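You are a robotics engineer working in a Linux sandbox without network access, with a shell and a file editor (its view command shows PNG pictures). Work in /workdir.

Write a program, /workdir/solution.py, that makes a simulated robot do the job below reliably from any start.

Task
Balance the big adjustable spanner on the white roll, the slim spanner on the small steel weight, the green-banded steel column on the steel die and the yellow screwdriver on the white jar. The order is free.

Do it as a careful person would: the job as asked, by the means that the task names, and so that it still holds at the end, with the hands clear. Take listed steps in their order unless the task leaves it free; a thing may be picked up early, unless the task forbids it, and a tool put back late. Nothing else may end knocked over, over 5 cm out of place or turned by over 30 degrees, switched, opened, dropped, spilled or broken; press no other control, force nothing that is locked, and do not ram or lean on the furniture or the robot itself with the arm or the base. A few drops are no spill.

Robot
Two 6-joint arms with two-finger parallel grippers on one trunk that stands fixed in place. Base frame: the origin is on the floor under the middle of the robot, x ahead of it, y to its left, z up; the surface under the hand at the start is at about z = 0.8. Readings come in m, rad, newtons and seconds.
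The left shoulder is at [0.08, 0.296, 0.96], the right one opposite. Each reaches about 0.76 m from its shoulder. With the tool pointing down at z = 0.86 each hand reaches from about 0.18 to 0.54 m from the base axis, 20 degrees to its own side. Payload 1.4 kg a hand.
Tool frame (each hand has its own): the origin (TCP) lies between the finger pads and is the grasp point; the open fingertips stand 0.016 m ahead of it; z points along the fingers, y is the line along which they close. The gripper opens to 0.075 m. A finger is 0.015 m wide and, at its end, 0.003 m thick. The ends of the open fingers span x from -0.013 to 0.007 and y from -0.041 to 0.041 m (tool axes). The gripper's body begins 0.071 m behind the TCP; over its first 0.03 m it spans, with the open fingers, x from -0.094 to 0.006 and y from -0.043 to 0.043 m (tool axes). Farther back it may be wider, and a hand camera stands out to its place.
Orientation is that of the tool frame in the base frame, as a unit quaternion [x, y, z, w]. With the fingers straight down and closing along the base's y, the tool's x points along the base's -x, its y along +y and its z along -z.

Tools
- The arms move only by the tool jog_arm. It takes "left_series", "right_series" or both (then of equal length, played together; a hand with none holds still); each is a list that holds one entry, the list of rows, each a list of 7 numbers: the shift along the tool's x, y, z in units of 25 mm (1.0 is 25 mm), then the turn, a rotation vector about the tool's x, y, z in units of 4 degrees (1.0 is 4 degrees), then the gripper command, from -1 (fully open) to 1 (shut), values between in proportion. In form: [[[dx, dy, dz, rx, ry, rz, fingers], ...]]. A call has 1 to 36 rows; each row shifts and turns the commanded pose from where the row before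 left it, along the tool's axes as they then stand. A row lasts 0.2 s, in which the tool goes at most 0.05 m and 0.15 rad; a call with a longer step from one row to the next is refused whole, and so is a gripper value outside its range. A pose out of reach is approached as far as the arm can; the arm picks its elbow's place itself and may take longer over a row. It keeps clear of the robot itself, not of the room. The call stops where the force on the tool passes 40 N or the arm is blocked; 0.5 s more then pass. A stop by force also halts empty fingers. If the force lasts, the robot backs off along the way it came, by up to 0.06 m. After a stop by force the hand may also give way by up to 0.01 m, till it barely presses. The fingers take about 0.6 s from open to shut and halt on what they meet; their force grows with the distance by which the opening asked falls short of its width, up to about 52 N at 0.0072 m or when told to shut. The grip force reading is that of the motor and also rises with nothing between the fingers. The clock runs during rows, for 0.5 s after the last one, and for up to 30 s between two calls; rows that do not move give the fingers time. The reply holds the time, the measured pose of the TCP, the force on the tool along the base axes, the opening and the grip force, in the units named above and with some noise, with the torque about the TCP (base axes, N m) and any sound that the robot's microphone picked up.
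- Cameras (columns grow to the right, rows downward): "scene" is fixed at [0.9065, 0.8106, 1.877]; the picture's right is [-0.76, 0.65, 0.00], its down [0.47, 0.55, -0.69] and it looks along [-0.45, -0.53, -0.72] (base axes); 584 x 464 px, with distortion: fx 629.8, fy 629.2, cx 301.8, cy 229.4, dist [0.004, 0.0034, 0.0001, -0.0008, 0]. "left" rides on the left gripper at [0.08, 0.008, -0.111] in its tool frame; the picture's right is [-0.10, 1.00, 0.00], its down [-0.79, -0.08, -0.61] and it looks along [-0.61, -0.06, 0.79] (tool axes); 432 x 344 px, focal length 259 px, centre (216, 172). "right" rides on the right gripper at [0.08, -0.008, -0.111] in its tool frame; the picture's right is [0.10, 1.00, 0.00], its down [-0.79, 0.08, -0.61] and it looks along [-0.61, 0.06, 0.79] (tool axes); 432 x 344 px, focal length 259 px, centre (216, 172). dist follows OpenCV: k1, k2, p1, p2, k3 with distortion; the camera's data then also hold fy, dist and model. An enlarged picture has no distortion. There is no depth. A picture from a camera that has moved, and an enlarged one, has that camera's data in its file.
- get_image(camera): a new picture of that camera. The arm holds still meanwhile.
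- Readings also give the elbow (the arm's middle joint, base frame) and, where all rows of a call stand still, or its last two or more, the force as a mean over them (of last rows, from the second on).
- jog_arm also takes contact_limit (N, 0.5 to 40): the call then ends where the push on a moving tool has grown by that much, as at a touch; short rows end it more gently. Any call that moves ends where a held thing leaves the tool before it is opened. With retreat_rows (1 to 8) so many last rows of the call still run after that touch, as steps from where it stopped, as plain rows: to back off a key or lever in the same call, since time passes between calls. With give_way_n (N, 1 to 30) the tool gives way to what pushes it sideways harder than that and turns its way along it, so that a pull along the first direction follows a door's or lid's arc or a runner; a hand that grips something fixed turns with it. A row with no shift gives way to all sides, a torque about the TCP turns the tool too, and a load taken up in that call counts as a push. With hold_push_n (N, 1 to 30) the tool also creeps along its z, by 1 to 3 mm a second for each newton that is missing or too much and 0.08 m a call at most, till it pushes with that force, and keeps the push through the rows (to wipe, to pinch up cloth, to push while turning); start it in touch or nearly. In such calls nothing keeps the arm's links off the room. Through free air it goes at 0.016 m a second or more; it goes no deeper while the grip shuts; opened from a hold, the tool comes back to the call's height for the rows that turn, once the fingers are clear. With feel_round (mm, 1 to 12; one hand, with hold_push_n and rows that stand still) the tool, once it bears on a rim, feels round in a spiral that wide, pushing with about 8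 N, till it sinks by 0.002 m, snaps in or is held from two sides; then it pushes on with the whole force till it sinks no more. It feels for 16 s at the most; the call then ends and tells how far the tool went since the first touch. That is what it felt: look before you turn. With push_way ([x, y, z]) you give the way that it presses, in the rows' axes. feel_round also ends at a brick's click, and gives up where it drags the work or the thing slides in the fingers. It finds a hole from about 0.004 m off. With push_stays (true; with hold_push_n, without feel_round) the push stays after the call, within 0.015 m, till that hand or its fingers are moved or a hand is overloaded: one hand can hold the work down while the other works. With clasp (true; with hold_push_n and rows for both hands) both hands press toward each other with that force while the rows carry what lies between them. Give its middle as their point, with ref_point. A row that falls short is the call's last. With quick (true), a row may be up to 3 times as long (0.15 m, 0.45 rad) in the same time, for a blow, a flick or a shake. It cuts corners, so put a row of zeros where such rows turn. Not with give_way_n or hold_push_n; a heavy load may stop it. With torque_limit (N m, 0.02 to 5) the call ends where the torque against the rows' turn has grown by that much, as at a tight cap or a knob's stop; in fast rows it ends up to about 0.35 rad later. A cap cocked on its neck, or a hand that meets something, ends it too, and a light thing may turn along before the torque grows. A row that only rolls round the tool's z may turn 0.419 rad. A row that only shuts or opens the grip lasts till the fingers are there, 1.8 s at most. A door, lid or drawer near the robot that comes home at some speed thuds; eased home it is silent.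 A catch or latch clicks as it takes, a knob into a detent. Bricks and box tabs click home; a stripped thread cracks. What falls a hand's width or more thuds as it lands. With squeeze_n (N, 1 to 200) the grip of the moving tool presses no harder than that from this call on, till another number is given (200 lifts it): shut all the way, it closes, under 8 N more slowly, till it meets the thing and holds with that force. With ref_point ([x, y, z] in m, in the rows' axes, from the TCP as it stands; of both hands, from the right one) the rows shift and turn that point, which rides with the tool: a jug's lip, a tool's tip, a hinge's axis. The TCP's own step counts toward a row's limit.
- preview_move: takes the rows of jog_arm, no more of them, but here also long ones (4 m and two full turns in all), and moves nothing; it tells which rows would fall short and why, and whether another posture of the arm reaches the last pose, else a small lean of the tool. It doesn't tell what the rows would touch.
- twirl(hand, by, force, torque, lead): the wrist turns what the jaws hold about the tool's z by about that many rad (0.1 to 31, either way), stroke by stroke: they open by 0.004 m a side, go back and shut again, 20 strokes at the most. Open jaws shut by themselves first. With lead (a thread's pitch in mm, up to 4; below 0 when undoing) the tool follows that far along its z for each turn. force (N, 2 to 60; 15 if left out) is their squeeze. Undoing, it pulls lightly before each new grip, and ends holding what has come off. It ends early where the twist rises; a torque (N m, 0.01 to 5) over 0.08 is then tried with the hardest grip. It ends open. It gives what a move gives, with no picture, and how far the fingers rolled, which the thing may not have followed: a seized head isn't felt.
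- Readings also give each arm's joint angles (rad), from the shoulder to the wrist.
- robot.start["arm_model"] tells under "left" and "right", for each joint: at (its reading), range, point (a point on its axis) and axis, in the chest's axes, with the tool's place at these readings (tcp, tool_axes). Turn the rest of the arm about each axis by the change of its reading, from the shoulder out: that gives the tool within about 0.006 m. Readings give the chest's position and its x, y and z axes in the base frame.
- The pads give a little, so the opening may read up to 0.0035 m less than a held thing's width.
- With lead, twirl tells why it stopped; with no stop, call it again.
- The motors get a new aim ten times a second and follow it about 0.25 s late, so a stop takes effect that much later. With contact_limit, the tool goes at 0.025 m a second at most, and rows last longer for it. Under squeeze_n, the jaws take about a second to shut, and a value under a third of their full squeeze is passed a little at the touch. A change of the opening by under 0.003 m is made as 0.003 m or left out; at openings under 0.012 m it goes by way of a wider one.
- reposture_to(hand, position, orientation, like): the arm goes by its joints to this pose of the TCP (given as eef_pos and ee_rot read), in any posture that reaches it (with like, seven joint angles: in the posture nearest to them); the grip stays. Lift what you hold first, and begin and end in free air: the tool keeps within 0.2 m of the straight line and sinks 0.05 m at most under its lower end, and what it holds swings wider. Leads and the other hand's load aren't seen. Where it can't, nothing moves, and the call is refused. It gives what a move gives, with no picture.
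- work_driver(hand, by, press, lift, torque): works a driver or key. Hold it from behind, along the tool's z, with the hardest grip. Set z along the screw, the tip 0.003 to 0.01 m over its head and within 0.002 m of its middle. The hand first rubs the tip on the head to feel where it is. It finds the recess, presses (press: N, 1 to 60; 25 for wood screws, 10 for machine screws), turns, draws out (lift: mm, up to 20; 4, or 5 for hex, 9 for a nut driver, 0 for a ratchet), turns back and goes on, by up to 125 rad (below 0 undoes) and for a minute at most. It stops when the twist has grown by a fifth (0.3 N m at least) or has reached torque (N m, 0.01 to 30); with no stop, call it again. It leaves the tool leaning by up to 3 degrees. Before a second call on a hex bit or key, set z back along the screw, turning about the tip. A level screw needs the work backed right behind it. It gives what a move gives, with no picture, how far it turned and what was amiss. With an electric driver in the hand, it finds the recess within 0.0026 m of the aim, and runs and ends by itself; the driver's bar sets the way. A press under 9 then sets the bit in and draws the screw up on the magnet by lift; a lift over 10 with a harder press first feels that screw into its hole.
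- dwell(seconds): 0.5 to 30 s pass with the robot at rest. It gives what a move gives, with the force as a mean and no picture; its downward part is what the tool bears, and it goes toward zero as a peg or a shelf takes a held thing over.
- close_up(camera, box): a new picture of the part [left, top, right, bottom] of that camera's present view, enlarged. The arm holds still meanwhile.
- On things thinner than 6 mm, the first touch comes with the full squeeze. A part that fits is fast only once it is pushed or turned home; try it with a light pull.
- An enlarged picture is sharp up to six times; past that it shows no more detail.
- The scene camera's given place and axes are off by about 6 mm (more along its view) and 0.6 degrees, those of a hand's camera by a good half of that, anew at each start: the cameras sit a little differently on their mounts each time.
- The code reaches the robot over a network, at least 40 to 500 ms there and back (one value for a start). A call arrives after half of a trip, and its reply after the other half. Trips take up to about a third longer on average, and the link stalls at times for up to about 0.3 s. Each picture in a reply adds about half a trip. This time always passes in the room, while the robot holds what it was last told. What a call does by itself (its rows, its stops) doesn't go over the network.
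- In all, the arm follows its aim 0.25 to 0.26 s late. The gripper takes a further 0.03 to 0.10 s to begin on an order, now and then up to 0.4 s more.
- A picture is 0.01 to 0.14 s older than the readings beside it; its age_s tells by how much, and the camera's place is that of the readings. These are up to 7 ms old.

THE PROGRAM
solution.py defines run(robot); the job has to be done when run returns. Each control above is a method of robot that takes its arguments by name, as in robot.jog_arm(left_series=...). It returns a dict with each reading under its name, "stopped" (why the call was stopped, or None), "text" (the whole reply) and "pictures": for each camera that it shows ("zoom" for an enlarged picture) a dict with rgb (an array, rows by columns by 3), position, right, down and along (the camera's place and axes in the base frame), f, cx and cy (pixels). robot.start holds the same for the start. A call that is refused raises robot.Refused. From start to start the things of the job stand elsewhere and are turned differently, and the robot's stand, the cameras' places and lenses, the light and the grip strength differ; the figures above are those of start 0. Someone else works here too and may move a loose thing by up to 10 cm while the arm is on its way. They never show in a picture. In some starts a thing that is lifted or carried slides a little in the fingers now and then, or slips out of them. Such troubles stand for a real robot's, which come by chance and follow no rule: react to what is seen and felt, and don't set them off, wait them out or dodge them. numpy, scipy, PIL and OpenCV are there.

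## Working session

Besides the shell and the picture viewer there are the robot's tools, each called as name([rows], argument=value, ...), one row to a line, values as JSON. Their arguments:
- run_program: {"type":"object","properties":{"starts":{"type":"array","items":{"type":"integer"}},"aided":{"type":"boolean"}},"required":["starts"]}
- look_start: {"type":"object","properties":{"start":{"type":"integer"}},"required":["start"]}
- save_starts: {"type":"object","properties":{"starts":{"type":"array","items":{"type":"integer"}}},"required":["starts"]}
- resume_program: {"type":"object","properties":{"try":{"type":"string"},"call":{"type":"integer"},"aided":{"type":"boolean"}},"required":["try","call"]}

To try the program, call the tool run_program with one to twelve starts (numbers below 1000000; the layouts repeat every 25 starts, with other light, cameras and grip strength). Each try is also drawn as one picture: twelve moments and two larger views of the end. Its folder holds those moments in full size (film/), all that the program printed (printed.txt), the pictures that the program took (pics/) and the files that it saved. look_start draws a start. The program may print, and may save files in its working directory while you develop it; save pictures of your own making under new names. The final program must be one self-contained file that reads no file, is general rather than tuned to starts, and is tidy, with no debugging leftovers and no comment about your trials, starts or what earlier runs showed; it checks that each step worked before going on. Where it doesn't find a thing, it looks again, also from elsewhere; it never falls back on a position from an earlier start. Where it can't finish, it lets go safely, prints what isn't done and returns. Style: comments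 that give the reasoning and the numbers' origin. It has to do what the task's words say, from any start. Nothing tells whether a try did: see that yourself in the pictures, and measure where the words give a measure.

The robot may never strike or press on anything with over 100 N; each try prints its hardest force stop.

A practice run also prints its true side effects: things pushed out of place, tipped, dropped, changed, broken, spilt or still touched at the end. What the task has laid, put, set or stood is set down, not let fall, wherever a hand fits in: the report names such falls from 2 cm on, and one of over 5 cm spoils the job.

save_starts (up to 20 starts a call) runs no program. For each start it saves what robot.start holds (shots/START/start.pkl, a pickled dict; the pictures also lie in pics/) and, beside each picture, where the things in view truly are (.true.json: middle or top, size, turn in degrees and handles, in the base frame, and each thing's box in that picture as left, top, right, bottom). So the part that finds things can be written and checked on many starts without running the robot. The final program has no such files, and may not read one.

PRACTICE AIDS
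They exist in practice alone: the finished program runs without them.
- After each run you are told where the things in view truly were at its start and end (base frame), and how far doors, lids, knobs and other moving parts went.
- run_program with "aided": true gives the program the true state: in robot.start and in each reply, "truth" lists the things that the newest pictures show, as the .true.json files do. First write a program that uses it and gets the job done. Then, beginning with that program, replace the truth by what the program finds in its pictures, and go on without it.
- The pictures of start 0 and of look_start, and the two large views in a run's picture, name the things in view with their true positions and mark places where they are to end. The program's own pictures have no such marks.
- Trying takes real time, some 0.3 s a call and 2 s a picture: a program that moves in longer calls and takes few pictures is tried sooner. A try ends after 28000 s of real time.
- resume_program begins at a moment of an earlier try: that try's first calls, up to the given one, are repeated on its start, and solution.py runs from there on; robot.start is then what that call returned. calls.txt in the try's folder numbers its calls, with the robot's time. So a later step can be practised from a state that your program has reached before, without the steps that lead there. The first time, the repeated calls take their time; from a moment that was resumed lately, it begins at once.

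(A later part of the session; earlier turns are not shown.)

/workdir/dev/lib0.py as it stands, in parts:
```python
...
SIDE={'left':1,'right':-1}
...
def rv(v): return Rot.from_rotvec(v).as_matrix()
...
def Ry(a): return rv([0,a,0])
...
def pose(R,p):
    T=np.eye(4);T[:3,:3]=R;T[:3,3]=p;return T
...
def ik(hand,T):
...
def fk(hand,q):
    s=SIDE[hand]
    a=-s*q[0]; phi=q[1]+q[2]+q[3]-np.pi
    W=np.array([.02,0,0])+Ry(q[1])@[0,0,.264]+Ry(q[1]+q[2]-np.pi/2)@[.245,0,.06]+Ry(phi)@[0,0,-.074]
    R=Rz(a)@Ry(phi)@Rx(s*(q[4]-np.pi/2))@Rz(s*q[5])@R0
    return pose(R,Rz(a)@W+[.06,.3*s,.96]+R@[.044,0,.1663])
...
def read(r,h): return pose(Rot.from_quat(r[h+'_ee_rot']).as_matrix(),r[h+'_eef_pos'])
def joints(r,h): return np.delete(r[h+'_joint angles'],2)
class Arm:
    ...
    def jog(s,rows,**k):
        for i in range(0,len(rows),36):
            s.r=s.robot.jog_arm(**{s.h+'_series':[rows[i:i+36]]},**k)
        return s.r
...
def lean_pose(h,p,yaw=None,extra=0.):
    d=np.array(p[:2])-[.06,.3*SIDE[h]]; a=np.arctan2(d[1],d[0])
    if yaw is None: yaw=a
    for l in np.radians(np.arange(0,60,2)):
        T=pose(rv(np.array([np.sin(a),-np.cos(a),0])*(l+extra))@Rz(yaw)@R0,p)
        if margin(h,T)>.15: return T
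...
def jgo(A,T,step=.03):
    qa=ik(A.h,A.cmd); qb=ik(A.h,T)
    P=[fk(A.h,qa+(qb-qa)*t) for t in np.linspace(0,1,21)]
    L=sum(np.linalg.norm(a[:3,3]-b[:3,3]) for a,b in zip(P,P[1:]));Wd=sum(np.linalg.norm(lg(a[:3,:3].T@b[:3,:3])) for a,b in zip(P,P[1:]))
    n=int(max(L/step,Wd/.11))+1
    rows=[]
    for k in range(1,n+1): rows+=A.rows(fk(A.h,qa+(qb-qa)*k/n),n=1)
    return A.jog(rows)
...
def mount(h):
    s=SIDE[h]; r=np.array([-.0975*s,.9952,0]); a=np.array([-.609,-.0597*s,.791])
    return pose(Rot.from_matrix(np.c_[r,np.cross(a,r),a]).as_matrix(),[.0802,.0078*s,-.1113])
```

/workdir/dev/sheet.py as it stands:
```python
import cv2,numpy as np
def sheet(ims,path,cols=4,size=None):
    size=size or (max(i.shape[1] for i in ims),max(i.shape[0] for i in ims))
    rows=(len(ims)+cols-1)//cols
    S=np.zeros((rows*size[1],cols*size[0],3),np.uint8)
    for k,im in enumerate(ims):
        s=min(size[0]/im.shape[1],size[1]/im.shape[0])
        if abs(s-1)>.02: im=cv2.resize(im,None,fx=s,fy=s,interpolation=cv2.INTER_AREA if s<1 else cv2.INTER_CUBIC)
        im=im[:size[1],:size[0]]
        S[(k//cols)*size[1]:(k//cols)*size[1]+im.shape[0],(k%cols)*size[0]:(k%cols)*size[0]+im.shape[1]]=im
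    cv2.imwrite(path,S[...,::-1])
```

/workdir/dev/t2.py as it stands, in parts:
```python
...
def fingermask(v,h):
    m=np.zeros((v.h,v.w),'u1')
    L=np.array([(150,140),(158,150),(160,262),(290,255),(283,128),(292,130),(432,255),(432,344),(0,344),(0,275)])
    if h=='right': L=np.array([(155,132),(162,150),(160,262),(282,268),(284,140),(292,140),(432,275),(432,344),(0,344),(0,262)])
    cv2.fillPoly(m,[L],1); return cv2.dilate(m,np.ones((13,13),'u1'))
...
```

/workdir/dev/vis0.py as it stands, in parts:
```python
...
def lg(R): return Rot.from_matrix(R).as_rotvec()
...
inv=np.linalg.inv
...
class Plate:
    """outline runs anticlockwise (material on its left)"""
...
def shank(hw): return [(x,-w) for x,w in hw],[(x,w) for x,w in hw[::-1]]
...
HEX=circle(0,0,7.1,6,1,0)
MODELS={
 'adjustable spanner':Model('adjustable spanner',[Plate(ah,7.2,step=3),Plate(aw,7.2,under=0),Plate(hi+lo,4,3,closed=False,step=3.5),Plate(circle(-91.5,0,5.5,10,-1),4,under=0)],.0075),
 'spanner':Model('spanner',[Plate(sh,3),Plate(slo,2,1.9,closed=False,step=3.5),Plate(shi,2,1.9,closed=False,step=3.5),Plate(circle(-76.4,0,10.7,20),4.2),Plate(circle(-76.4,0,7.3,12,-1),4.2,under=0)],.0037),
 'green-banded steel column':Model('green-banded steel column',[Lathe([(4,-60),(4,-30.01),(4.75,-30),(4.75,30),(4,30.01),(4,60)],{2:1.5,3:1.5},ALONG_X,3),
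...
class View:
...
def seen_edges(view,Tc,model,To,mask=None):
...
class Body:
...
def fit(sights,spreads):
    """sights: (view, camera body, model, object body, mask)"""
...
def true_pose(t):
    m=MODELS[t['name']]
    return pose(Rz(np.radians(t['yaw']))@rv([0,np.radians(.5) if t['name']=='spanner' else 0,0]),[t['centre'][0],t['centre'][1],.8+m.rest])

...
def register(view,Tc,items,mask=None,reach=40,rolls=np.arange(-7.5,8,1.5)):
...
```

View /workdir/viz/a.png

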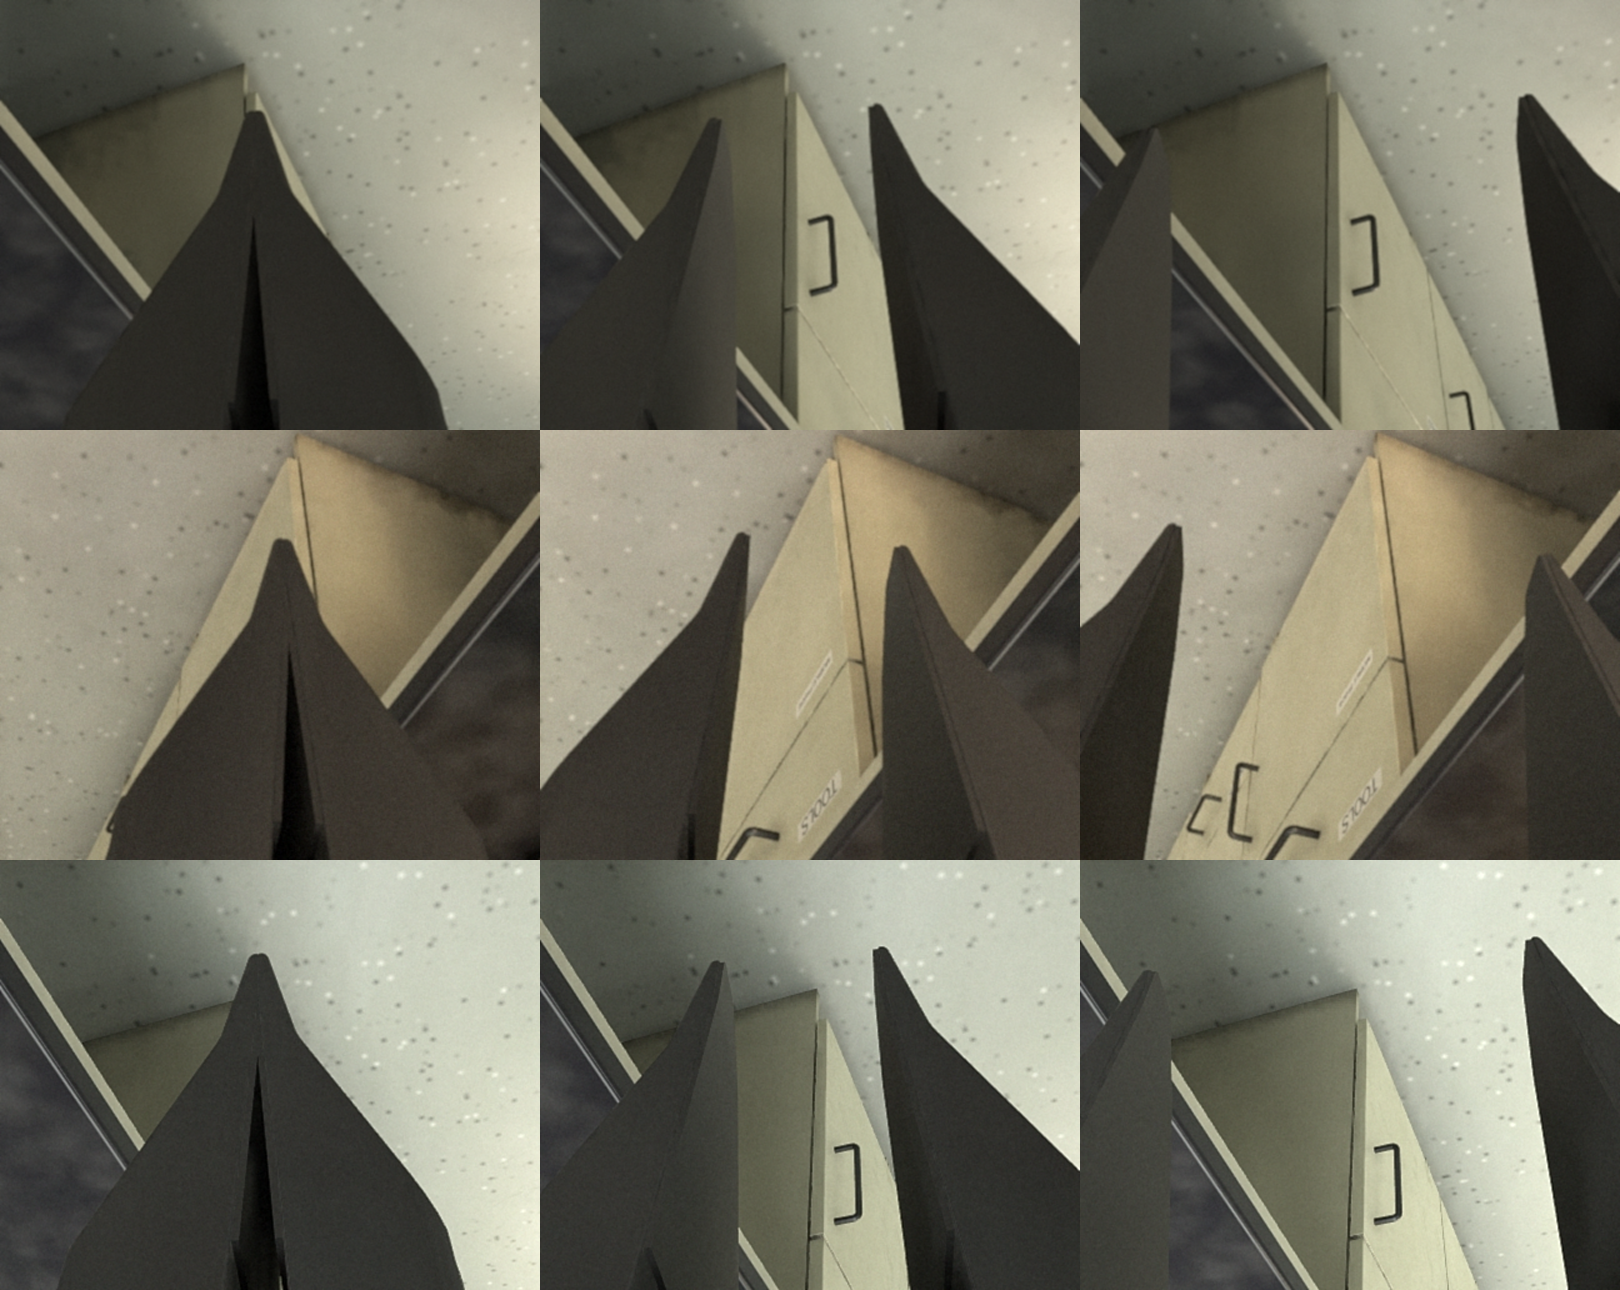

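```bash
cd /workdir; python3 - <<'E'
import re
s=open('dev/vis0.py').read()
s=s.replace("MODELS={","""ah=[(42,-11.4),(46.4,-18.7),(57.8,-23.8),(60.2,-22.8),(62.4,-16.6),(66.6,-18.1),(64.9,-24.8),(66.3,-28),(73.1,-29.5),(78.8,-28.4),(87.9,-23.4),(96.6,-17),(96.9,-14.2),(71.1,-4.6),(75,6.1),(101,-3.4),(101.7,1.9),(99.1,7.5),(93.3,15.5),(87.5,19.7),(76,23.1),(66.1,25.1),(54.5,23.5),(43.1,21.5),(40,18.7),(36.6,9.6),(34.8,2.8)]
aw=[(55.6,11.9),(69.8,6.7),(63.1,-11.4),(48.9,-6.2)]
lo,hi=shank([(-102.5,2.6),(-99.3,8.2),(-92,10.6),(-39,9.7),(4,9.7),(19,10.6),(34,12.5)])
sh=[(60.1,-5.4),(63.2,-10),(68.1,-13.4),(73.7,-14.4),(79.4,-13.3),(84.4,-9.9),(87.4,-5.5),(86.9,-2.9),(73.3,-6.5),(68,-0.9),(69.7,6.5),(83.1,9.8),(83.4,11.7),(80.3,14.1),(74.4,15.5),(68.7,14.7),(63.4,11.4),(60,6.2),(58.7,0.3)]
sh=[(x,y+.9) for x,y in sh]
slo,shi=shank([(-66.5,7),(-56,5.9),(-33,6.15),(10,6.9),(45,7.7),(61,9.6)])
MODELS={""",1).replace("Plate(ah,7.2,step=3),Plate(aw,7.2","Plate(ah,6.9,step=3),Plate(aw,6.9").replace("Plate(hi+lo,4,3","Plate(hi+lo,3.7,3").replace("Plate(sh,3)","Plate(sh,2.65)").replace(",2,1.9,",",1.8,1.7,").replace("10.7,20),4.2","10.6,20),4.0").replace("12,-1),4.2","12,-1),4.0")
open('dev/vis0.py','w').write(s)
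E
cat > dev/t5.py <<'E'
import sys,pickle,time; sys.path.insert(0,'dev')
exec(open('dev/t2.py').read().split("out=[]")[0])
out=[]
for s in map(int,sys.argv[1:]):
    L=pickle.load(open(f'runs/007_start{s}/log.pkl','rb')); ims=[]; S=[]
    tr={t['name']:t for l in L for t in l[3]['truth'] if t['name'] in MODELS}
    obs={n:Body(true_pose(t),[.0004,.0004,.0003],.4) for n,t in tr.items()}
    for h,k,r,p in L:
        if isinstance(k,int):
            v=View(p['pictures'][h]); mask=fingermask(v,h)
            items=[(MODELS[n],o.T0) for n,o in obs.items() if len(seen_edges(v,v.T,MODELS[n],o.T0,mask)[0])>20]
            res=[]
            for T in register(v,v.T,items,mask)[:3]:
                cam=Body(v.T,.02,5); cam.T=T
                ob=[Body(To,[.0004,.0004,.0003],.4) for m,To in items]
                q=fit([(v,cam,m,o,mask) for (m,_),o in zip(items,ob)],[6,5,4,3,3,2,2,1.5,1,1,.7,.5,.5])
                res.append((sum(q),cam,q))
            _,cam,q=max(res,key=lambda x:x[0])
            S.append((h,k,r,v,cam,[(v,cam,m,obs[m.name],mask) for m,_ in items]))
    Q=fit([x for s_ in S for x in s_[5]],[1,.7,.5,.5,.3,.3]); i=0
    for h,k,r,v,cam,si in S:
        q=Q[i:i+len(si)]; i+=len(si)
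        Tr=v.T@inv(lib0.mount(h)); Tt=cam.T@inv(v.T)@Tr
        if s==3: print(s,h,k,'tcp',(Tt[:3,3]-Tr[:3,3])*1000,'rot world',np.degrees(lg(Tt[:3,:3]@Tr[:3,:3].T)),'tool',np.degrees(lg(Tr[:3,:3].T@Tt[:3,:3])),np.degrees(lib0.ik(h,Tr)).round().astype(int),'%d %.1f'%(sum(x>.2 for x in q),sum(q)))
        out.append((s,h,k,Tr,Tt,v.T,cam.T,lib0.ik(h,Tr),q))
pickle.dump(out,open('dev/reg2.pkl','wb'))
E
time python3 dev/t5.py 3 19 10
```

```text
3 left 0 tcp [   1.2    2.1   -5.6] rot world [   1.3   -2.8   -1.5] tool [  -2.4    0.9    2.2] [ -22   17   90   82   74 -100] 6 3.0
3 left 0 tcp [   0.9    2.1   -4.9] rot world [   1.4   -2.7   -1.4] tool [  -2.4    1.0    2.1] [ -22   18   96   76   74 -100] 5 2.6
3 left 0 tcp [   0.9    2.5   -6.5] rot world [   1.3   -2.8   -1.5] tool [  -2.5    0.9    2.2] [ -26   16   93   83   75 -105] 6 3.1
3 left 1 tcp [   0.2   -5.5    0.5] rot world [  -0.0   -2.2   -1.3] tool [  -2.0    0.8    1.5] [ 39   7 115  27 100 -98] 5 2.6
3 left 1 tcp [   1.4   -4.2    1.2] rot world [  -0.1   -2.0   -1.3] tool [  -1.8    0.6    1.5] [ 39   8 119  20 100 -98] 5 2.6
3 left 1 tcp [   0.6   -6.4    5.0] rot world [   0.2   -1.4   -1.1] tool [  -1.1    0.4    1.3] [ 39   1 121  26 100 -98] 5 2.4
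3 left 2 tcp [   0.4   -4.7   -4.1] rot world [  -0.5   -1.8   -1.1] tool [  -1.9    0.6    0.9] [ 44  32  61  77 101 -88] 5 2.7
3 left 2 tcp [   0.2   -5.2   -3.5] rot world [  -0.5   -1.8   -1.2] tool [  -1.8    0.6    1.0] [ 44  31  68  70 101 -88] 5 2.7
3 left 2 tcp [   0.6   -4.9   -3.8] rot world [  -0.6   -1.7   -1.2] tool [  -1.9    0.5    1.0] [ 44  26  71  73 101 -88] 5 2.6
3 left 3 tcp [  -0.3   -6.6    0.8] rot world [   0.7   -2.4   -1.1] tool [  -1.8    0.7    1.9] [ 29  11  90  63  77 -64] 6 3.0
3 left 3 tcp [   0.9   -6.2   -0.2] rot world [   0.5   -2.3   -1.2] tool [  -1.7    0.4    1.9] [ 29  11  97  56  77 -64] 5 2.6
3 left 3 tcp [  -0.7   -6.3    1.4] rot world [   0.7   -2.5   -0.9] tool [  -1.9    0.7    1.8] [ 28   5  97  62  77 -65] 6 3.0
3 left 4 tcp [  -4.4   -4.4   -2.3] rot world [   1.2   -2.5   -1.1] tool [  -1.3   -2.0    1.8] [17 42 49 80 76 12] 5 2.8
3 left 4 tcp [  -3.7   -3.8   -2.6] rot world [   1.2   -2.5   -1.1] tool [  -1.3   -2.0    1.8] [17 41 57 73 76 12] 5 2.7
3 left 4 tcp [  -3.8   -3.9   -3.1] rot world [   1.0   -2.6   -1.1] tool [  -1.1   -2.1    1.8] [15 35 61 75 76 10] 5 2.7
3 left 5 tcp [  -2.2   -1.9   -1.7] rot world [   1.2   -2.1   -1.3] tool [  -0.7   -1.9    1.9] [  1  10 102  67  72  19] 6 3.2
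3 left 5 tcp [  -2.8   -1.4   -0.7] rot world [   1.3   -2.1   -1.2] tool [  -0.7   -1.9    1.8] [  1  11 108  61  72  19] 5 2.9
3 left 5 tcp [  -2.8   -1.0   -0.4] rot world [   1.3   -2.0   -1.1] tool [  -0.8   -1.9    1.7] [ -3   7 107  67  72  15] 5 2.9
3 left 6 tcp [  -3.7   -6.7   -1.4] rot world [   1.1   -2.9   -0.2] tool [  -0.2   -2.7    1.6] [ 33   4 113  27  90  41] 4 2.1
3 left 6 tcp [  -5.6   -9.9   -2.8] rot world [   1.4   -3.5    0.2] tool [  -0.5   -3.4    1.7] [ 32   6 117  20  90  41] 4 2.0
3 left 6 tcp [  -2.9   -5.8    2.0] rot world [   0.8   -2.2   -0.5] tool [   0.0   -1.9    1.5] [ 31  -2 119  26  90  40] 4 2.1
3 left 7 tcp [  -2.5   -7.5   -4.4] rot world [  -0.0   -2.1   -0.8] tool [   0.4   -2.1    0.9] [ 51  20  83  64 102  52] 6 3.3
3 left 7 tcp [  -1.8   -6.7   -3.9] rot world [  -0.0   -2.1   -0.7] tool [   0.4   -2.0    0.8] [ 51  21  88  58 102  52] 6 3.2
3 left 7 tcp [  -1.9   -7.9   -4.1] rot world [   0.1   -2.0   -0.6] tool [   0.2   -2.0    0.7] [ 51  15  90  61 102  53] 6 3.1
3 left 8 tcp [  -6.4   -7.8   -3.9] rot world [   0.9   -3.3   -1.0] tool [   2.1   -1.7    2.3] [24 22 81 64 69 94] 6 3.3
3 left 8 tcp [  -5.8   -7.8   -3.5] rot world [   0.9   -3.2   -1.0] tool [   2.0   -1.7    2.3] [24 23 87 57 69 94] 6 3.2
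3 left 8 tcp [  -5.1   -9.0   -3.4] rot world [   1.1   -3.0   -0.9] tool [   1.9   -1.8    2.1] [22 18 88 62 69 93] 5 3.0
3 left 9 tcp [  -4.5   -5.9   -4.7] rot world [  -0.0   -2.3   -1.4] tool [   2.1   -1.0    1.3] [41 48 42 83 98 99] 6 3.2
3 left 9 tcp [  -3.9   -5.0   -5.3] rot world [   0.0   -2.3   -1.4] tool [   2.1   -1.0    1.3] [41 47 51 75 98 99] 6 3.2
3 left 9 tcp [  -4.7   -6.6   -5.3] rot world [   0.1   -2.3   -1.5] tool [   2.1   -1.1    1.4] [41 39 59 75 98 99] 6 3.2
3 right 0 tcp [   5.9    2.1   -4.4] rot world [  -1.1   -0.4    2.0] tool [  -0.9    0.5   -2.1] [ 34  45  48  76  78 -99] 5 2.4
3 right 0 tcp [   5.9    1.7   -4.6] rot world [  -1.2   -0.3    2.0] tool [  -1.0    0.6   -2.1] [ 34  45  55  69  78 -99] 5 2.4
3 right 0 tcp [   6.3    2.0   -5.3] rot world [  -1.1   -0.3    2.2] tool [  -1.0    0.5   -2.2] [ 38  45  51  74  78 -96] 4 2.1
3 right 1 tcp [   6.9    2.9   -7.2] rot world [   1.0    0.6    2.0] tool [  -1.0   -1.0   -1.8] [  1  17  88  77  74 -96] 5 2.1
3 right 1 tcp [   4.3    3.0   -4.1] rot world [   0.6   -1.1    2.5] tool [   0.4   -0.5   -2.7] [  1  17  94  70  74 -95] 5 1.8
3 right 1 tcp [   8.0    0.8   -6.3] rot world [   0.9    0.7    1.9] tool [  -1.1   -1.0   -1.6] [  4  13  94  74  74 -92] 5 2.0
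3 right 2 tcp [   7.8    0.9   -6.2] rot world [  -1.7    0.2    1.8] tool [  -0.5    0.2   -2.4] [ 42   3 111  37 111 -86] 4 1.9
3 right 2 tcp [   7.8    1.4   -5.0] rot world [  -1.7    0.2    1.7] tool [  -0.4    0.2   -2.4] [ 42   3 116  31 111 -86] 4 1.8
3 right 2 tcp [   5.8    1.1   -3.5] rot world [  -2.5   -0.1    1.8] tool [  -0.5    0.9   -2.9] [ 47   3 111  39 113 -81] 5 2.5
3 right 3 tcp [   6.5    2.8   -4.1] rot world [  -1.1    1.1    2.1] tool [  -0.7    0.2   -2.6] [ 32  25  79  71 112 -84] 4 2.2
3 right 3 tcp [   6.4    2.9   -3.3] rot world [  -1.2    1.1    2.2] tool [  -0.7    0.3   -2.6] [ 32  25  84  65 112 -84] 4 2.2
3 right 3 tcp [   7.2    1.1   -4.8] rot world [  -1.3    1.0    1.9] tool [  -0.7    0.5   -2.4] [ 36  25  80  72 112 -80] 4 2.1
3 right 4 tcp [   4.8   -2.5   -2.8] rot world [  -1.6    0.6    1.9] tool [  -1.0    0.8   -2.2] [ 20  22  89  36  87 -53] 3 1.3
3 right 4 tcp [   4.4   -2.7   -1.5] rot world [  -1.8    0.5    1.9] tool [  -0.8    0.9   -2.4] [ 20  22  94  29  87 -53] 3 1.3
3 right 4 tcp [   4.9   -4.1   -4.1] rot world [  -1.7   -0.1    1.8] tool [  -0.3    0.6   -2.3] [ 23  19  93  34  88 -50] 5 2.4
3 right 5 tcp [   2.3   -3.3   -5.2] rot world [  -0.5   -0.3    2.2] tool [   0.1    0.7   -2.2] [ 14  36  54  82  70 -20] 7 3.5
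3 right 5 tcp [   2.2   -3.7   -5.8] rot world [  -0.5   -0.2    2.2] tool [   0.0    0.8   -2.1] [ 14  36  63  75  70 -20] 6 2.8
3 right 5 tcp [   2.4   -5.1   -5.5] rot world [  -0.6   -0.4    1.9] tool [   0.3    0.6   -1.9] [ 17  32  62  78  70 -17] 7 3.7
3 right 6 tcp [   4.0   -6.6   -3.7] rot world [  -1.9    0.7    1.9] tool [   0.3    0.9   -2.6] [ 39   7  96  57 110   1] 5 2.3
3 right 6 tcp [   2.7   -6.7   -3.3] rot world [  -1.8    0.5    1.7] tool [   0.4    0.8   -2.4] [ 39   7 103  50 110   0] 5 2.3
3 right 6 tcp [   4.3   -6.6   -5.0] rot world [  -1.9    0.4    1.9] tool [   0.5    0.6   -2.6] [ 44   7  97  58 112   5] 5 2.3
3 right 7 tcp [  -0.9   -2.8   -7.7] rot world [   0.1   -0.0    2.4] tool [  -0.4    0.7   -2.2] [ -1   2 109  58  74   9] 6 2.8
3 right 7 tcp [  -0.9   -2.6   -7.1] rot world [  -0.0   -0.1    2.4] tool [  -0.4    0.7   -2.3] [ -1   2 115  51  74   9] 4 1.7
3 right 7 tcp [  -0.8   -4.4   -8.2] rot world [  -0.1   -0.2    2.1] tool [  -0.2    0.5   -2.1] [  3  -3 114  56  74  14] 6 2.8
3 right 8 tcp [   0.2   -9.6   -8.7] rot world [  -0.4   -0.2    2.5] tool [   0.1    0.1   -2.6] [37 25 67 79 90 42] 6 3.1
3 right 8 tcp [  -0.4   -8.0   -8.2] rot world [  -0.6   -0.1    2.6] tool [   0.3    0.1   -2.7] [37 25 74 72 90 42] 6 3.2
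3 right 8 tcp [  -0.1   -8.6   -8.6] rot world [  -0.9   -0.3    2.3] tool [   0.6   -0.1   -2.5] [41 25 68 78 90 46] 5 2.6
3 right 9 tcp [  -2.3   -3.2  -10.3] rot world [  -2.1   -0.6    1.4] tool [   1.2   -0.6   -2.2] [ 47   3 110  35  94  79] 5 2.4
3 right 9 tcp [  -3.3   -1.7   -9.1] rot world [  -2.3   -0.6    1.2] tool [   1.3   -0.7   -2.2] [ 47   3 115  28  94  79] 5 2.4
3 right 9 tcp [  -0.2   -6.9  -14.4] rot world [  -1.8   -1.2    1.9] tool [   0.5   -0.6   -2.7] [ 52   3 110  34  96  83] 5 2.4
real	3m59.889s
user	4m24.115s
sys	0m1.599s
```

```bash
cd /workdir; cat > dev/t3.py <<'E'
import sys,pickle; sys.path.insert(0,'dev')
from lib0 import *
from scipy.optimize import least_squares
np.set_printoptions(precision=1,suppress=True,linewidth=200,formatter={'float':lambda x:'%6.2f'%x})
reg=pickle.load(open('dev/reg2.pkl','rb'))
def tau(h,q):
    # rough gravity torques from point masses
    def U(q):
        T=fk(h,q); e=.264*np.cos(q[1]); w=e+(Ry(q[1]+q[2]-np.pi/2)@[.245,0,.06])[2]
        return 9.8*(1.5*e+.9*w+.8*(T@[-.044,0,-.12,1])[2])
    return np.array([(U(q+d)-U(q-d))/2e-4 for d in np.eye(6)*1e-4])
for s in (3,19,10):
  for h in SIDE:
    D=[x for x in reg if x[0]==s and x[1]==h and sum(x[8])>2.3]
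    if len(D)<8: continue
    TA=[tau(h,x[7]) for x in D]; F=[inv(fk(h,x[7]))@x[5] for x in D]
    for mode in range(4):
        def res(p,prior=True):
            out=[]
            for (_,_,n,Tr,Tt,Cr,Ct,q,ql),ta,f in zip(D,TA,F):
                C=fk(h,q+p[:6]+(mode==1)*ta*p[12:18]+(mode==2)*(q-[.3,.3,1.5,1.1,1.57,0])*p[12:18])@f@pose(rv(p[9:12]),p[6:9])
                if mode==3: C=pose(np.eye(3),[.06,.3*SIDE[h],.96])@pose(rv(p[15:18]),p[12:15])@pose(np.eye(3),[-.06,-.3*SIDE[h],-.96])@C
                P=np.array([0,0,.25,1])
                out.append(np.r_[(inv(C)@Ct@P-P)[:3]*1000,np.degrees(lg(C[:3,:3].T@Ct[:3,:3]))/.3])
            return np.r_[np.ravel(out),p[:6]/.05,p[6:9]/.004,p[9:12]/.01,p[12:]/.02] if prior else np.array(out)*[1,1,1,.3,.3,.3]
        r=least_squares(res,np.zeros(18),loss='soft_l1')
        print(s,h,len(D),mode,'dq',np.degrees(r.x[:6]),'m',r.x[6:9]*1000,np.degrees(r.x[9:12]),'med',np.median(abs(res(r.x,False)),0), r.x[12:]*1000 if mode else '')
E
time python3 dev/t3.py
```

```text
3 left 27 0 dq [  1.06  -0.83   1.38  -2.09   1.15  -0.40] m [ -0.40  -4.65   0.55] [ -0.35   0.13   0.14] med [  0.75   0.94   1.45   0.13   0.35   0.20] 
3 left 27 1 dq [  1.07  -2.13  -0.18  -1.79   1.18  -0.39] m [ -0.25  -5.81   3.13] [ -0.30   0.07   0.08] med [  0.72   1.00   1.44   0.37   0.28   0.25] [  0.00  -2.15  -5.66 -13.54 -31.51   0.00]
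3 left 27 2 dq [  0.91  -1.60   1.11  -1.26   1.14  -0.42] m [ -0.45  -7.00   5.71] [ -0.26   0.07   0.10] med [  0.57   0.57   1.31   0.30   0.20   0.25] [ 11.74   2.66 -16.30 -24.35  -4.81   0.95]
3 left 27 3 dq [  0.34   0.37  -0.51  -1.44   0.44  -0.81] m [ -0.20  -5.47   4.10] [ -0.18   0.09   0.12] med [  0.30   0.79   0.85   0.26   0.23   0.14] [ -8.41   0.51   1.08  10.12 -10.02  -0.93]
3 right 18 0 dq [ -0.11   0.20   0.36   0.01   0.34  -2.54] m [ -3.63  -2.91   2.20] [  0.04   0.07   0.11] med [  0.93   0.48   0.97   0.19   0.18   0.13] 
3 right 18 1 dq [ -0.02   0.95  -0.33  -0.02   0.50  -2.42] m [ -3.74  -2.92   1.35] [ -0.02   0.15   0.18] med [  0.69   0.79   0.80   0.16   0.13   0.17] [  0.00   1.17  -1.70  -4.95  18.86   0.00]
3 right 18 2 dq [  0.14   0.66   0.40  -0.42   0.51  -2.40] m [ -4.19  -1.88  -0.61] [ -0.04   0.16   0.20] med [  0.64   0.61   0.57   0.12   0.20   0.12] [ -7.77 -18.61  -8.72  -4.53   7.76  -2.04]
3 right 18 3 dq [  0.00   0.54   0.34   0.69   0.09  -2.27] m [ -4.03  -1.59   0.14] [  0.08   0.13   0.18] med [  0.56   0.32   0.74   0.08   0.11   0.08] [  4.15   1.13  -6.36   2.14 -19.93   0.01]
19 left 26 0 dq [ -0.60   1.04  -0.61   1.78  -0.25   0.74] m [ -0.62  -0.69   4.11] [ -0.13  -0.03  -0.02] med [  1.28   0.84   0.52   0.21   0.17   0.11] 
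19 left 26 1 dq [ -0.63   0.40  -2.11   1.58  -0.29   0.71] m [ -0.49  -1.20   5.07] [ -0.08  -0.03  -0.03] med [  0.81   0.78   0.56   0.16   0.07   0.10] [  0.00  -0.88  -6.23 -13.68   9.36   0.00]
19 left 26 2 dq [ -0.49   0.92  -0.46   1.52  -0.29   0.74] m [ -0.50  -0.55   3.86] [ -0.07  -0.01  -0.01] med [  0.85   0.54   0.42   0.16   0.16   0.10] [ -5.70  -0.68  -6.94 -13.24   2.82  -1.07]
19 left 26 3 dq [ -0.34   1.48  -0.11   1.57  -1.05   1.28] m [ -0.17   0.60   2.86] [  0.08  -0.11  -0.13] med [  0.75   0.39   0.55   0.14   0.11   0.07] [  3.58   1.57  -1.67   4.80 -23.86   0.97]
19 right 25 0 dq [  1.04  -2.28   3.76  -4.19   1.70   3.15] m [  1.70   4.00  -7.42] [ -0.02   0.08   0.08] med [  1.72   2.01   1.05   0.40   0.19   0.11] 
19 right 25 1 dq [  1.05  -3.91   1.97  -3.77   1.63   3.15] m [  1.56   2.59  -5.46] [  0.05   0.08   0.08] med [  0.62   0.84   0.97   0.34   0.25   0.13] [ -0.00  -2.95  -7.02  10.12 -52.41   0.00]
19 right 25 2 dq [  0.88  -2.81   3.88  -3.93   1.62   3.10] m [  1.80   2.94  -4.96] [  0.05   0.06   0.06] med [  0.22   0.56   0.51   0.26   0.25   0.15] [ 14.05   4.31 -15.78  -4.27  -9.45   0.95]
19 right 25 3 dq [  0.60  -0.45   0.02  -2.28   1.40   2.95] m [  1.51   3.60  -4.80] [  0.09   0.08   0.09] med [  0.25   0.51   0.37   0.29   0.15   0.11] [-10.00  -2.81  -5.17  -2.65  -5.87   1.65]
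10 left 15 0 dq [ -0.37  -0.17   1.43  -1.65  -1.35   2.24] m [ -2.59   3.16  -1.90] [  0.19   0.03   0.06] med [  0.69   0.93   1.15   0.25   0.20   0.16] 
10 left 15 1 dq [ -0.37  -2.16  -2.25  -1.14  -1.36   2.25] m [ -2.39   1.79   1.07] [  0.15   0.01   0.04] med [  0.58   1.09   0.94   0.25   0.17   0.15] [ -0.00  -3.68 -14.69   1.25  -8.02   0.00]
10 left 15 2 dq [ -0.59  -0.77   1.53  -1.21  -1.46   2.17] m [ -2.31   1.18   1.18] [  0.23   0.07   0.08] med [  0.35   0.77   1.47   0.16   0.20   0.15] [  7.39  13.91  -9.04  -8.81  -1.70   0.17]
10 left 15 3 dq [ -0.36   0.80   0.06  -0.96  -1.89   2.43] m [ -1.53   0.81   0.95] [  0.07   0.05   0.03] med [  0.33   0.39   0.70   0.17   0.12   0.13] [ -4.23   3.85  -0.55   5.34 -15.03   1.00]
10 right 20 0 dq [  0.17   0.10   0.23  -0.16   0.43  -2.69] m [ -0.66   1.29   4.11] [ -0.02  -0.10  -0.15] med [  0.78   0.55   0.63   0.14   0.14   0.11] 
10 right 20 1 dq [  0.16  -0.89  -2.40  -0.14   0.47  -2.67] m [ -0.79  -0.01   5.79] [  0.08  -0.08  -0.12] med [  0.64   0.63   0.40   0.14   0.15   0.07] [  0.00  -1.32 -10.84  -4.79  11.60   0.00]
10 right 20 2 dq [  0.20  -0.21   0.43  -0.29   0.45  -2.67] m [ -0.79   0.70   4.61] [  0.06  -0.11  -0.15] med [  0.64   0.67   0.52   0.12   0.17   0.06] [ -1.84   5.18  -4.18  -9.57   5.19  -0.56]
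10 right 20 3 dq [ -0.04   0.40  -0.31   0.31   0.21  -2.78] m [ -0.92   2.32   2.85] [  0.07  -0.07  -0.11] med [  0.63   0.61   0.78   0.17   0.11   0.13] [ -0.67   1.31  -4.46  -0.16  -7.87  -0.12]
real	0m21.139s
user	0m21.172s
sys	0m0.077s
```

```bash
cd /workdir; cat > dev/t4.py <<'E'
import sys,pickle; sys.path.insert(0,'dev')
from sheet import *
ims=[]
L=pickle.load(open(f'runs/007_start19/log.pkl','rb'))
for h,k,r,p in L:
    if k=='finger' and h=='left':
        im=p['pictures'][h]['rgb'][120:]; im=(255*np.clip(im/170.,0,1)**.7).astype('u1'); im=cv2.resize(im,None,fx=3,fy=3,interpolation=cv2.INTER_CUBIC)
        ims.append(im)
sheet(ims,'viz/a.png',1)
E
python3 dev/t4.py; ls runs/007_start19/film
```

```text
00_0s.png
01_9s.png
02_38s.png
03_52s.png
04_72s.png
05_86s.png
06_106s.png
07_118s.png
08_142s.png
09_158s.png
10_187s.png
11_205s.png
```

View /workdir/viz/a.png

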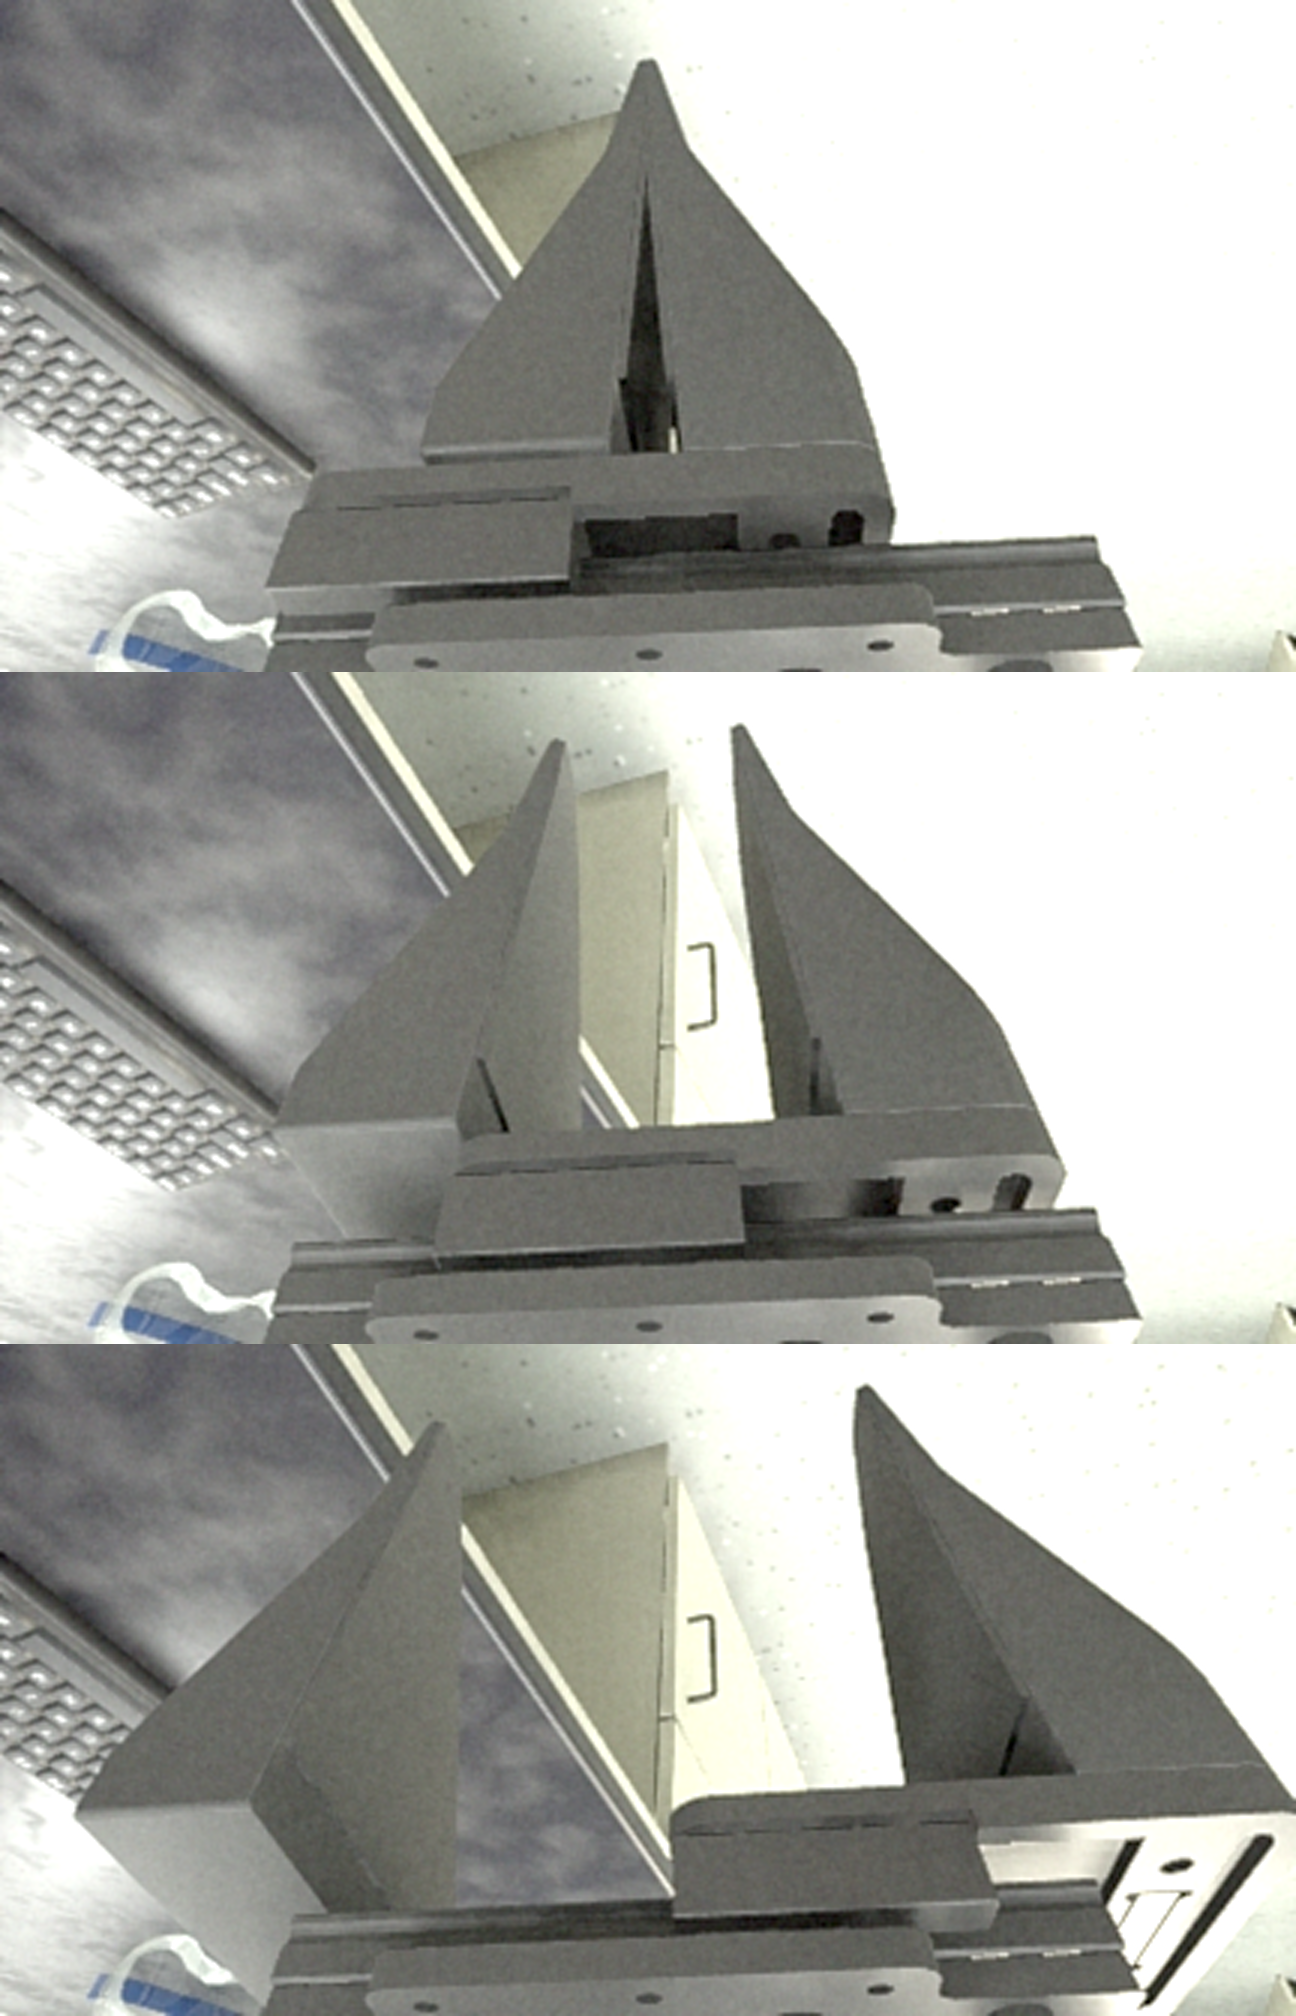

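View /workdir/runs/007_start19/film.png

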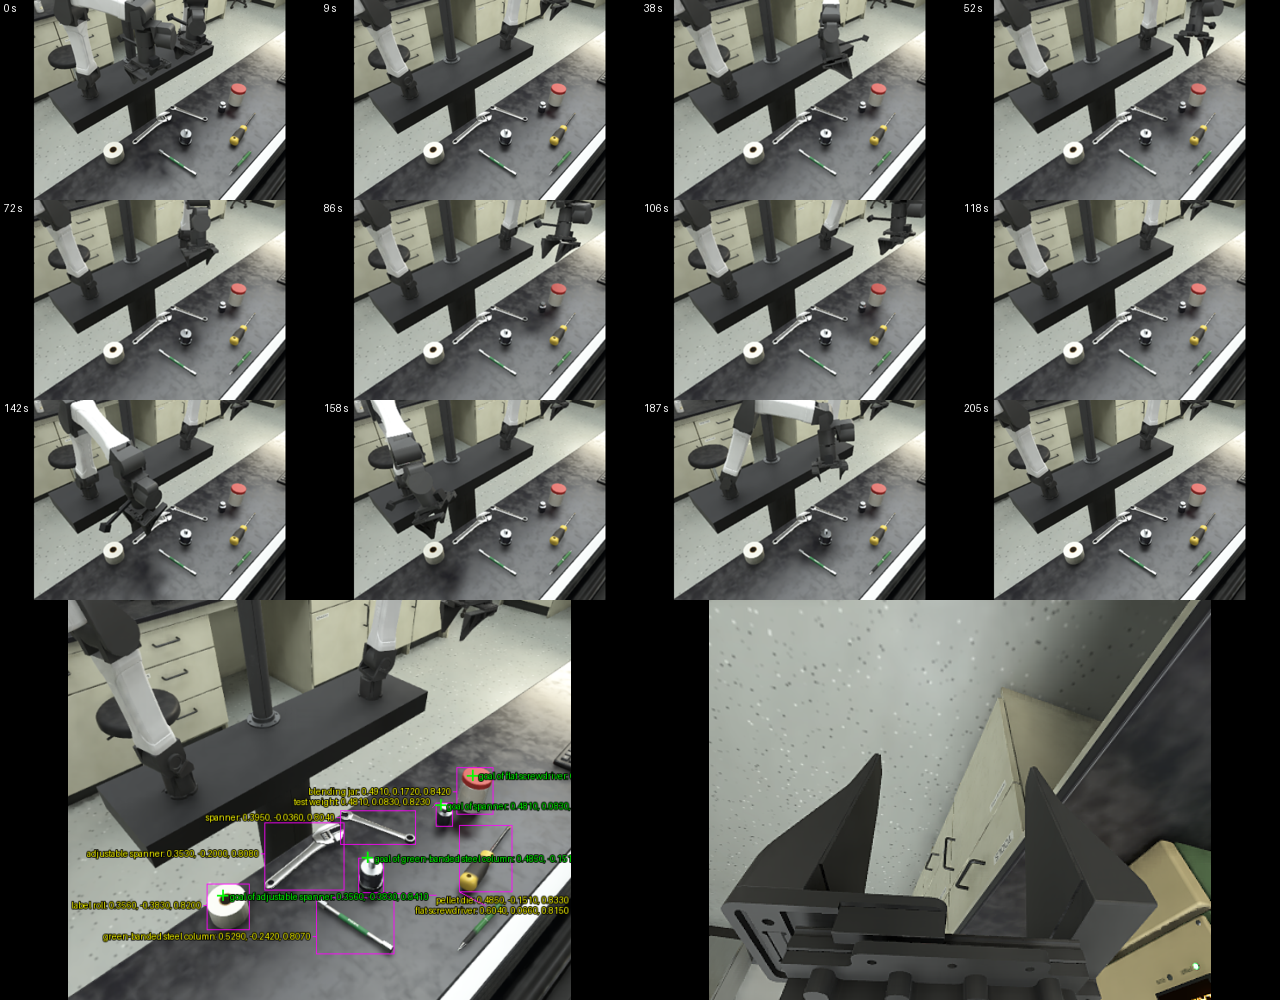

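```bash
cd /workdir; cat > dev/t4.py <<'E'
import sys,pickle; sys.path.insert(0,'dev')
from lib0 import *
from scipy.optimize import least_squares
M=mount('left')
def ray(u,v): return M[:3,:3]@[(u/3-216)/258.7,(v/3+120-172)/258.7,1]
def tri(obs,s):
    def res(p):
        o=[]
        for (u,v),w in zip(obs,(0,.01505,.03745)):
            c=(inv(M)@[p[0],s*(p[1]+w),p[2],1]); o+=[216+258.7*c[0]/c[2]-u/3,172+258.7*c[1]/c[2]-v/3-120]
        return o
    r=least_squares(res,[0,0,0]); return r.x*1000,np.abs(r.fun).max().round(1)
for n,o,s in [('tipo',[(655,62),(745,54),(872,44)],1),('tipi',[(647,60),(733,55),(859,44)],1),('tipoL',[(639,62),(553,69),(430,78)],-1),('kink',[(690,150),(797,148),(945,128)],1),('sh',[(845,345),(990,338),(1200,321)],1),('bo',[(874,445),(1035,436),(1260,424)],1),('bi',[(680,450),(845,441),(1075,429)],1),('boL',[(422,450),(272,455),(76,466)],-1),('biL',[(612,445),(455,448),(252,459)],-1)]: print(n,*tri(o,s))
for (u,v),y in [((854,86),.0375),((905,439),.0375),((462,121),-.0375),((455,561),-.0375),((442,80),-.0375),((859,44),.0375)]:
    d=ray(u,v); print((M[:3,3]+d*(y-M[1,3])/d[1])*1000)
for s in (3,19,10):
  for h,k,r,p in pickle.load(open(f'runs/007_start{s}/log.pkl','rb')):
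    if k=='finger' and r[h+'_grip_width']>.07:
        c=p['pictures'][h]; T=inv(fk(h,joints(r,h)))@pose(np.c_[c['right'],c['down'],c['along']],c['position']); print(s,h,T[:3,3]*1000,T[:3,0],T[:3,2],c['f'],c['cx'],c['cy'],list(c)) 
E
python3 dev/t4.py
```

```text
tipo [10.2393  2.4352  6.328 ] 0.8
tipi [8.942  0.7657 8.9431] 0.5
tipoL [10.4637  0.7163  6.6411] 0.4
kink [  9.2952   7.5013 -18.8644] 1.6
sh [  9.957   22.8147 -56.6676] 1.0
bo [  6.9136  24.0104 -66.9365] 1.9
bi [ 10.9839   4.5237 -68.8459] 2.0
boL [  9.9604  22.8918 -66.3504] 1.9
biL [ 10.3542   3.0888 -67.048 ] 2.2
[ 0.9998 37.5     7.5525]
[-33.8379  37.5    -41.5432]
[ -4.3528 -37.5     14.5148]
[-49.6036 -37.5    -49.8021]
[  7.7301 -37.5     10.5631]
[10.3901 37.5     6.3156]
3 left [  80.8834    6.9341 -111.4677] [-0.0988  0.9951 -0.0006] [-0.6079 -0.0599  0.7917] 258.7 216.0 172.0 ['position', 'right', 'down', 'along', 'f', 'cx', 'cy', 'age_s', 'rgb']
3 right [  80.2454   -7.9936 -111.3812] [0.0965 0.9953 0.0018] [-0.611   0.0578  0.7895] 258.7 216.0 172.0 ['position', 'right', 'down', 'along', 'f', 'cx', 'cy', 'age_s', 'rgb']
19 left [  81.0931    6.6699 -111.6017] [-0.0976  0.9953 -0.0003] [-0.6094 -0.0597  0.7907] 258.7 216.0 172.0 ['position', 'right', 'down', 'along', 'f', 'cx', 'cy', 'age_s', 'rgb']
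19 right [  80.4447   -7.4635 -111.3329] [ 0.0979  0.9952 -0.0018] [-0.6084  0.0612  0.7912] 258.7 216.0 172.0 ['position', 'right', 'down', 'along', 'f', 'cx', 'cy', 'age_s', 'rgb']
10 left [  79.6945    6.616  -111.581 ] [-0.0963  0.9953  0.0002] [-0.6098 -0.0591  0.7904] 258.7 216.0 172.0 ['position', 'right', 'down', 'along', 'f', 'cx', 'cy', 'age_s', 'rgb']
10 right [  80.2699   -7.7177 -111.6122] [0.0964 0.9953 0.0001] [-0.6093  0.059   0.7908] 258.7 216.0 172.0 ['position', 'right', 'down', 'along', 'f', 'cx', 'cy', 'age_s', 'rgb']
```

```bash
cd /workdir; cat > dev/exp4.py <<'E'
def run(robot):
    rng=np.random.default_rng(0)
    for h,p,yaw,ex in (('right',[.42,-.25,.95],0.3,0),('right',[.6,-.05,.94],None,.05)):
        A=Arm(robot,h) if yaw else A
        T0=lean_pose(h,p,yaw,ex); jgo(A,T0)
        for name,back,fr in (('slow',[.014,-.034,-.028,-.018,.016,.016],[.5,1,1,.6,.35,.2,.12,.06,.02,0,0,0]),('fast',[.014,-.034,-.028,-.018,.016,.016],[1,1,.4,.15,0,0]),('none',[0]*6,[0,0,0,0])):
            E=[];Q=[]
            for k in range(7):
                T=pose(T0[:3,:3],T0[:3,3]+rng.uniform(-.004,.004,3)); q=ik(h,T)
                rows=[]
                for f in fr: rows+=A.rows(fk(h,q+f*np.array(back)),n=1)
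                A.jog(rows); E.append((A.T[:3,3]-T[:3,3])*1000); Q.append((ik(h,A.T)-q)*1000)
            p0=A.T[:3,3]; r=robot.dwell(seconds=3)
            print(name,np.mean(E,0).round(1),np.std(E,0).round(2),np.mean(Q,0).round(1),np.std(Q,0).round(1),'creep',((read(r,h)[:3,3]-p0)*1000).round(1))
E
cat dev/lib0.py dev/exp4.py > solution.py
```

```text
(no output)
```

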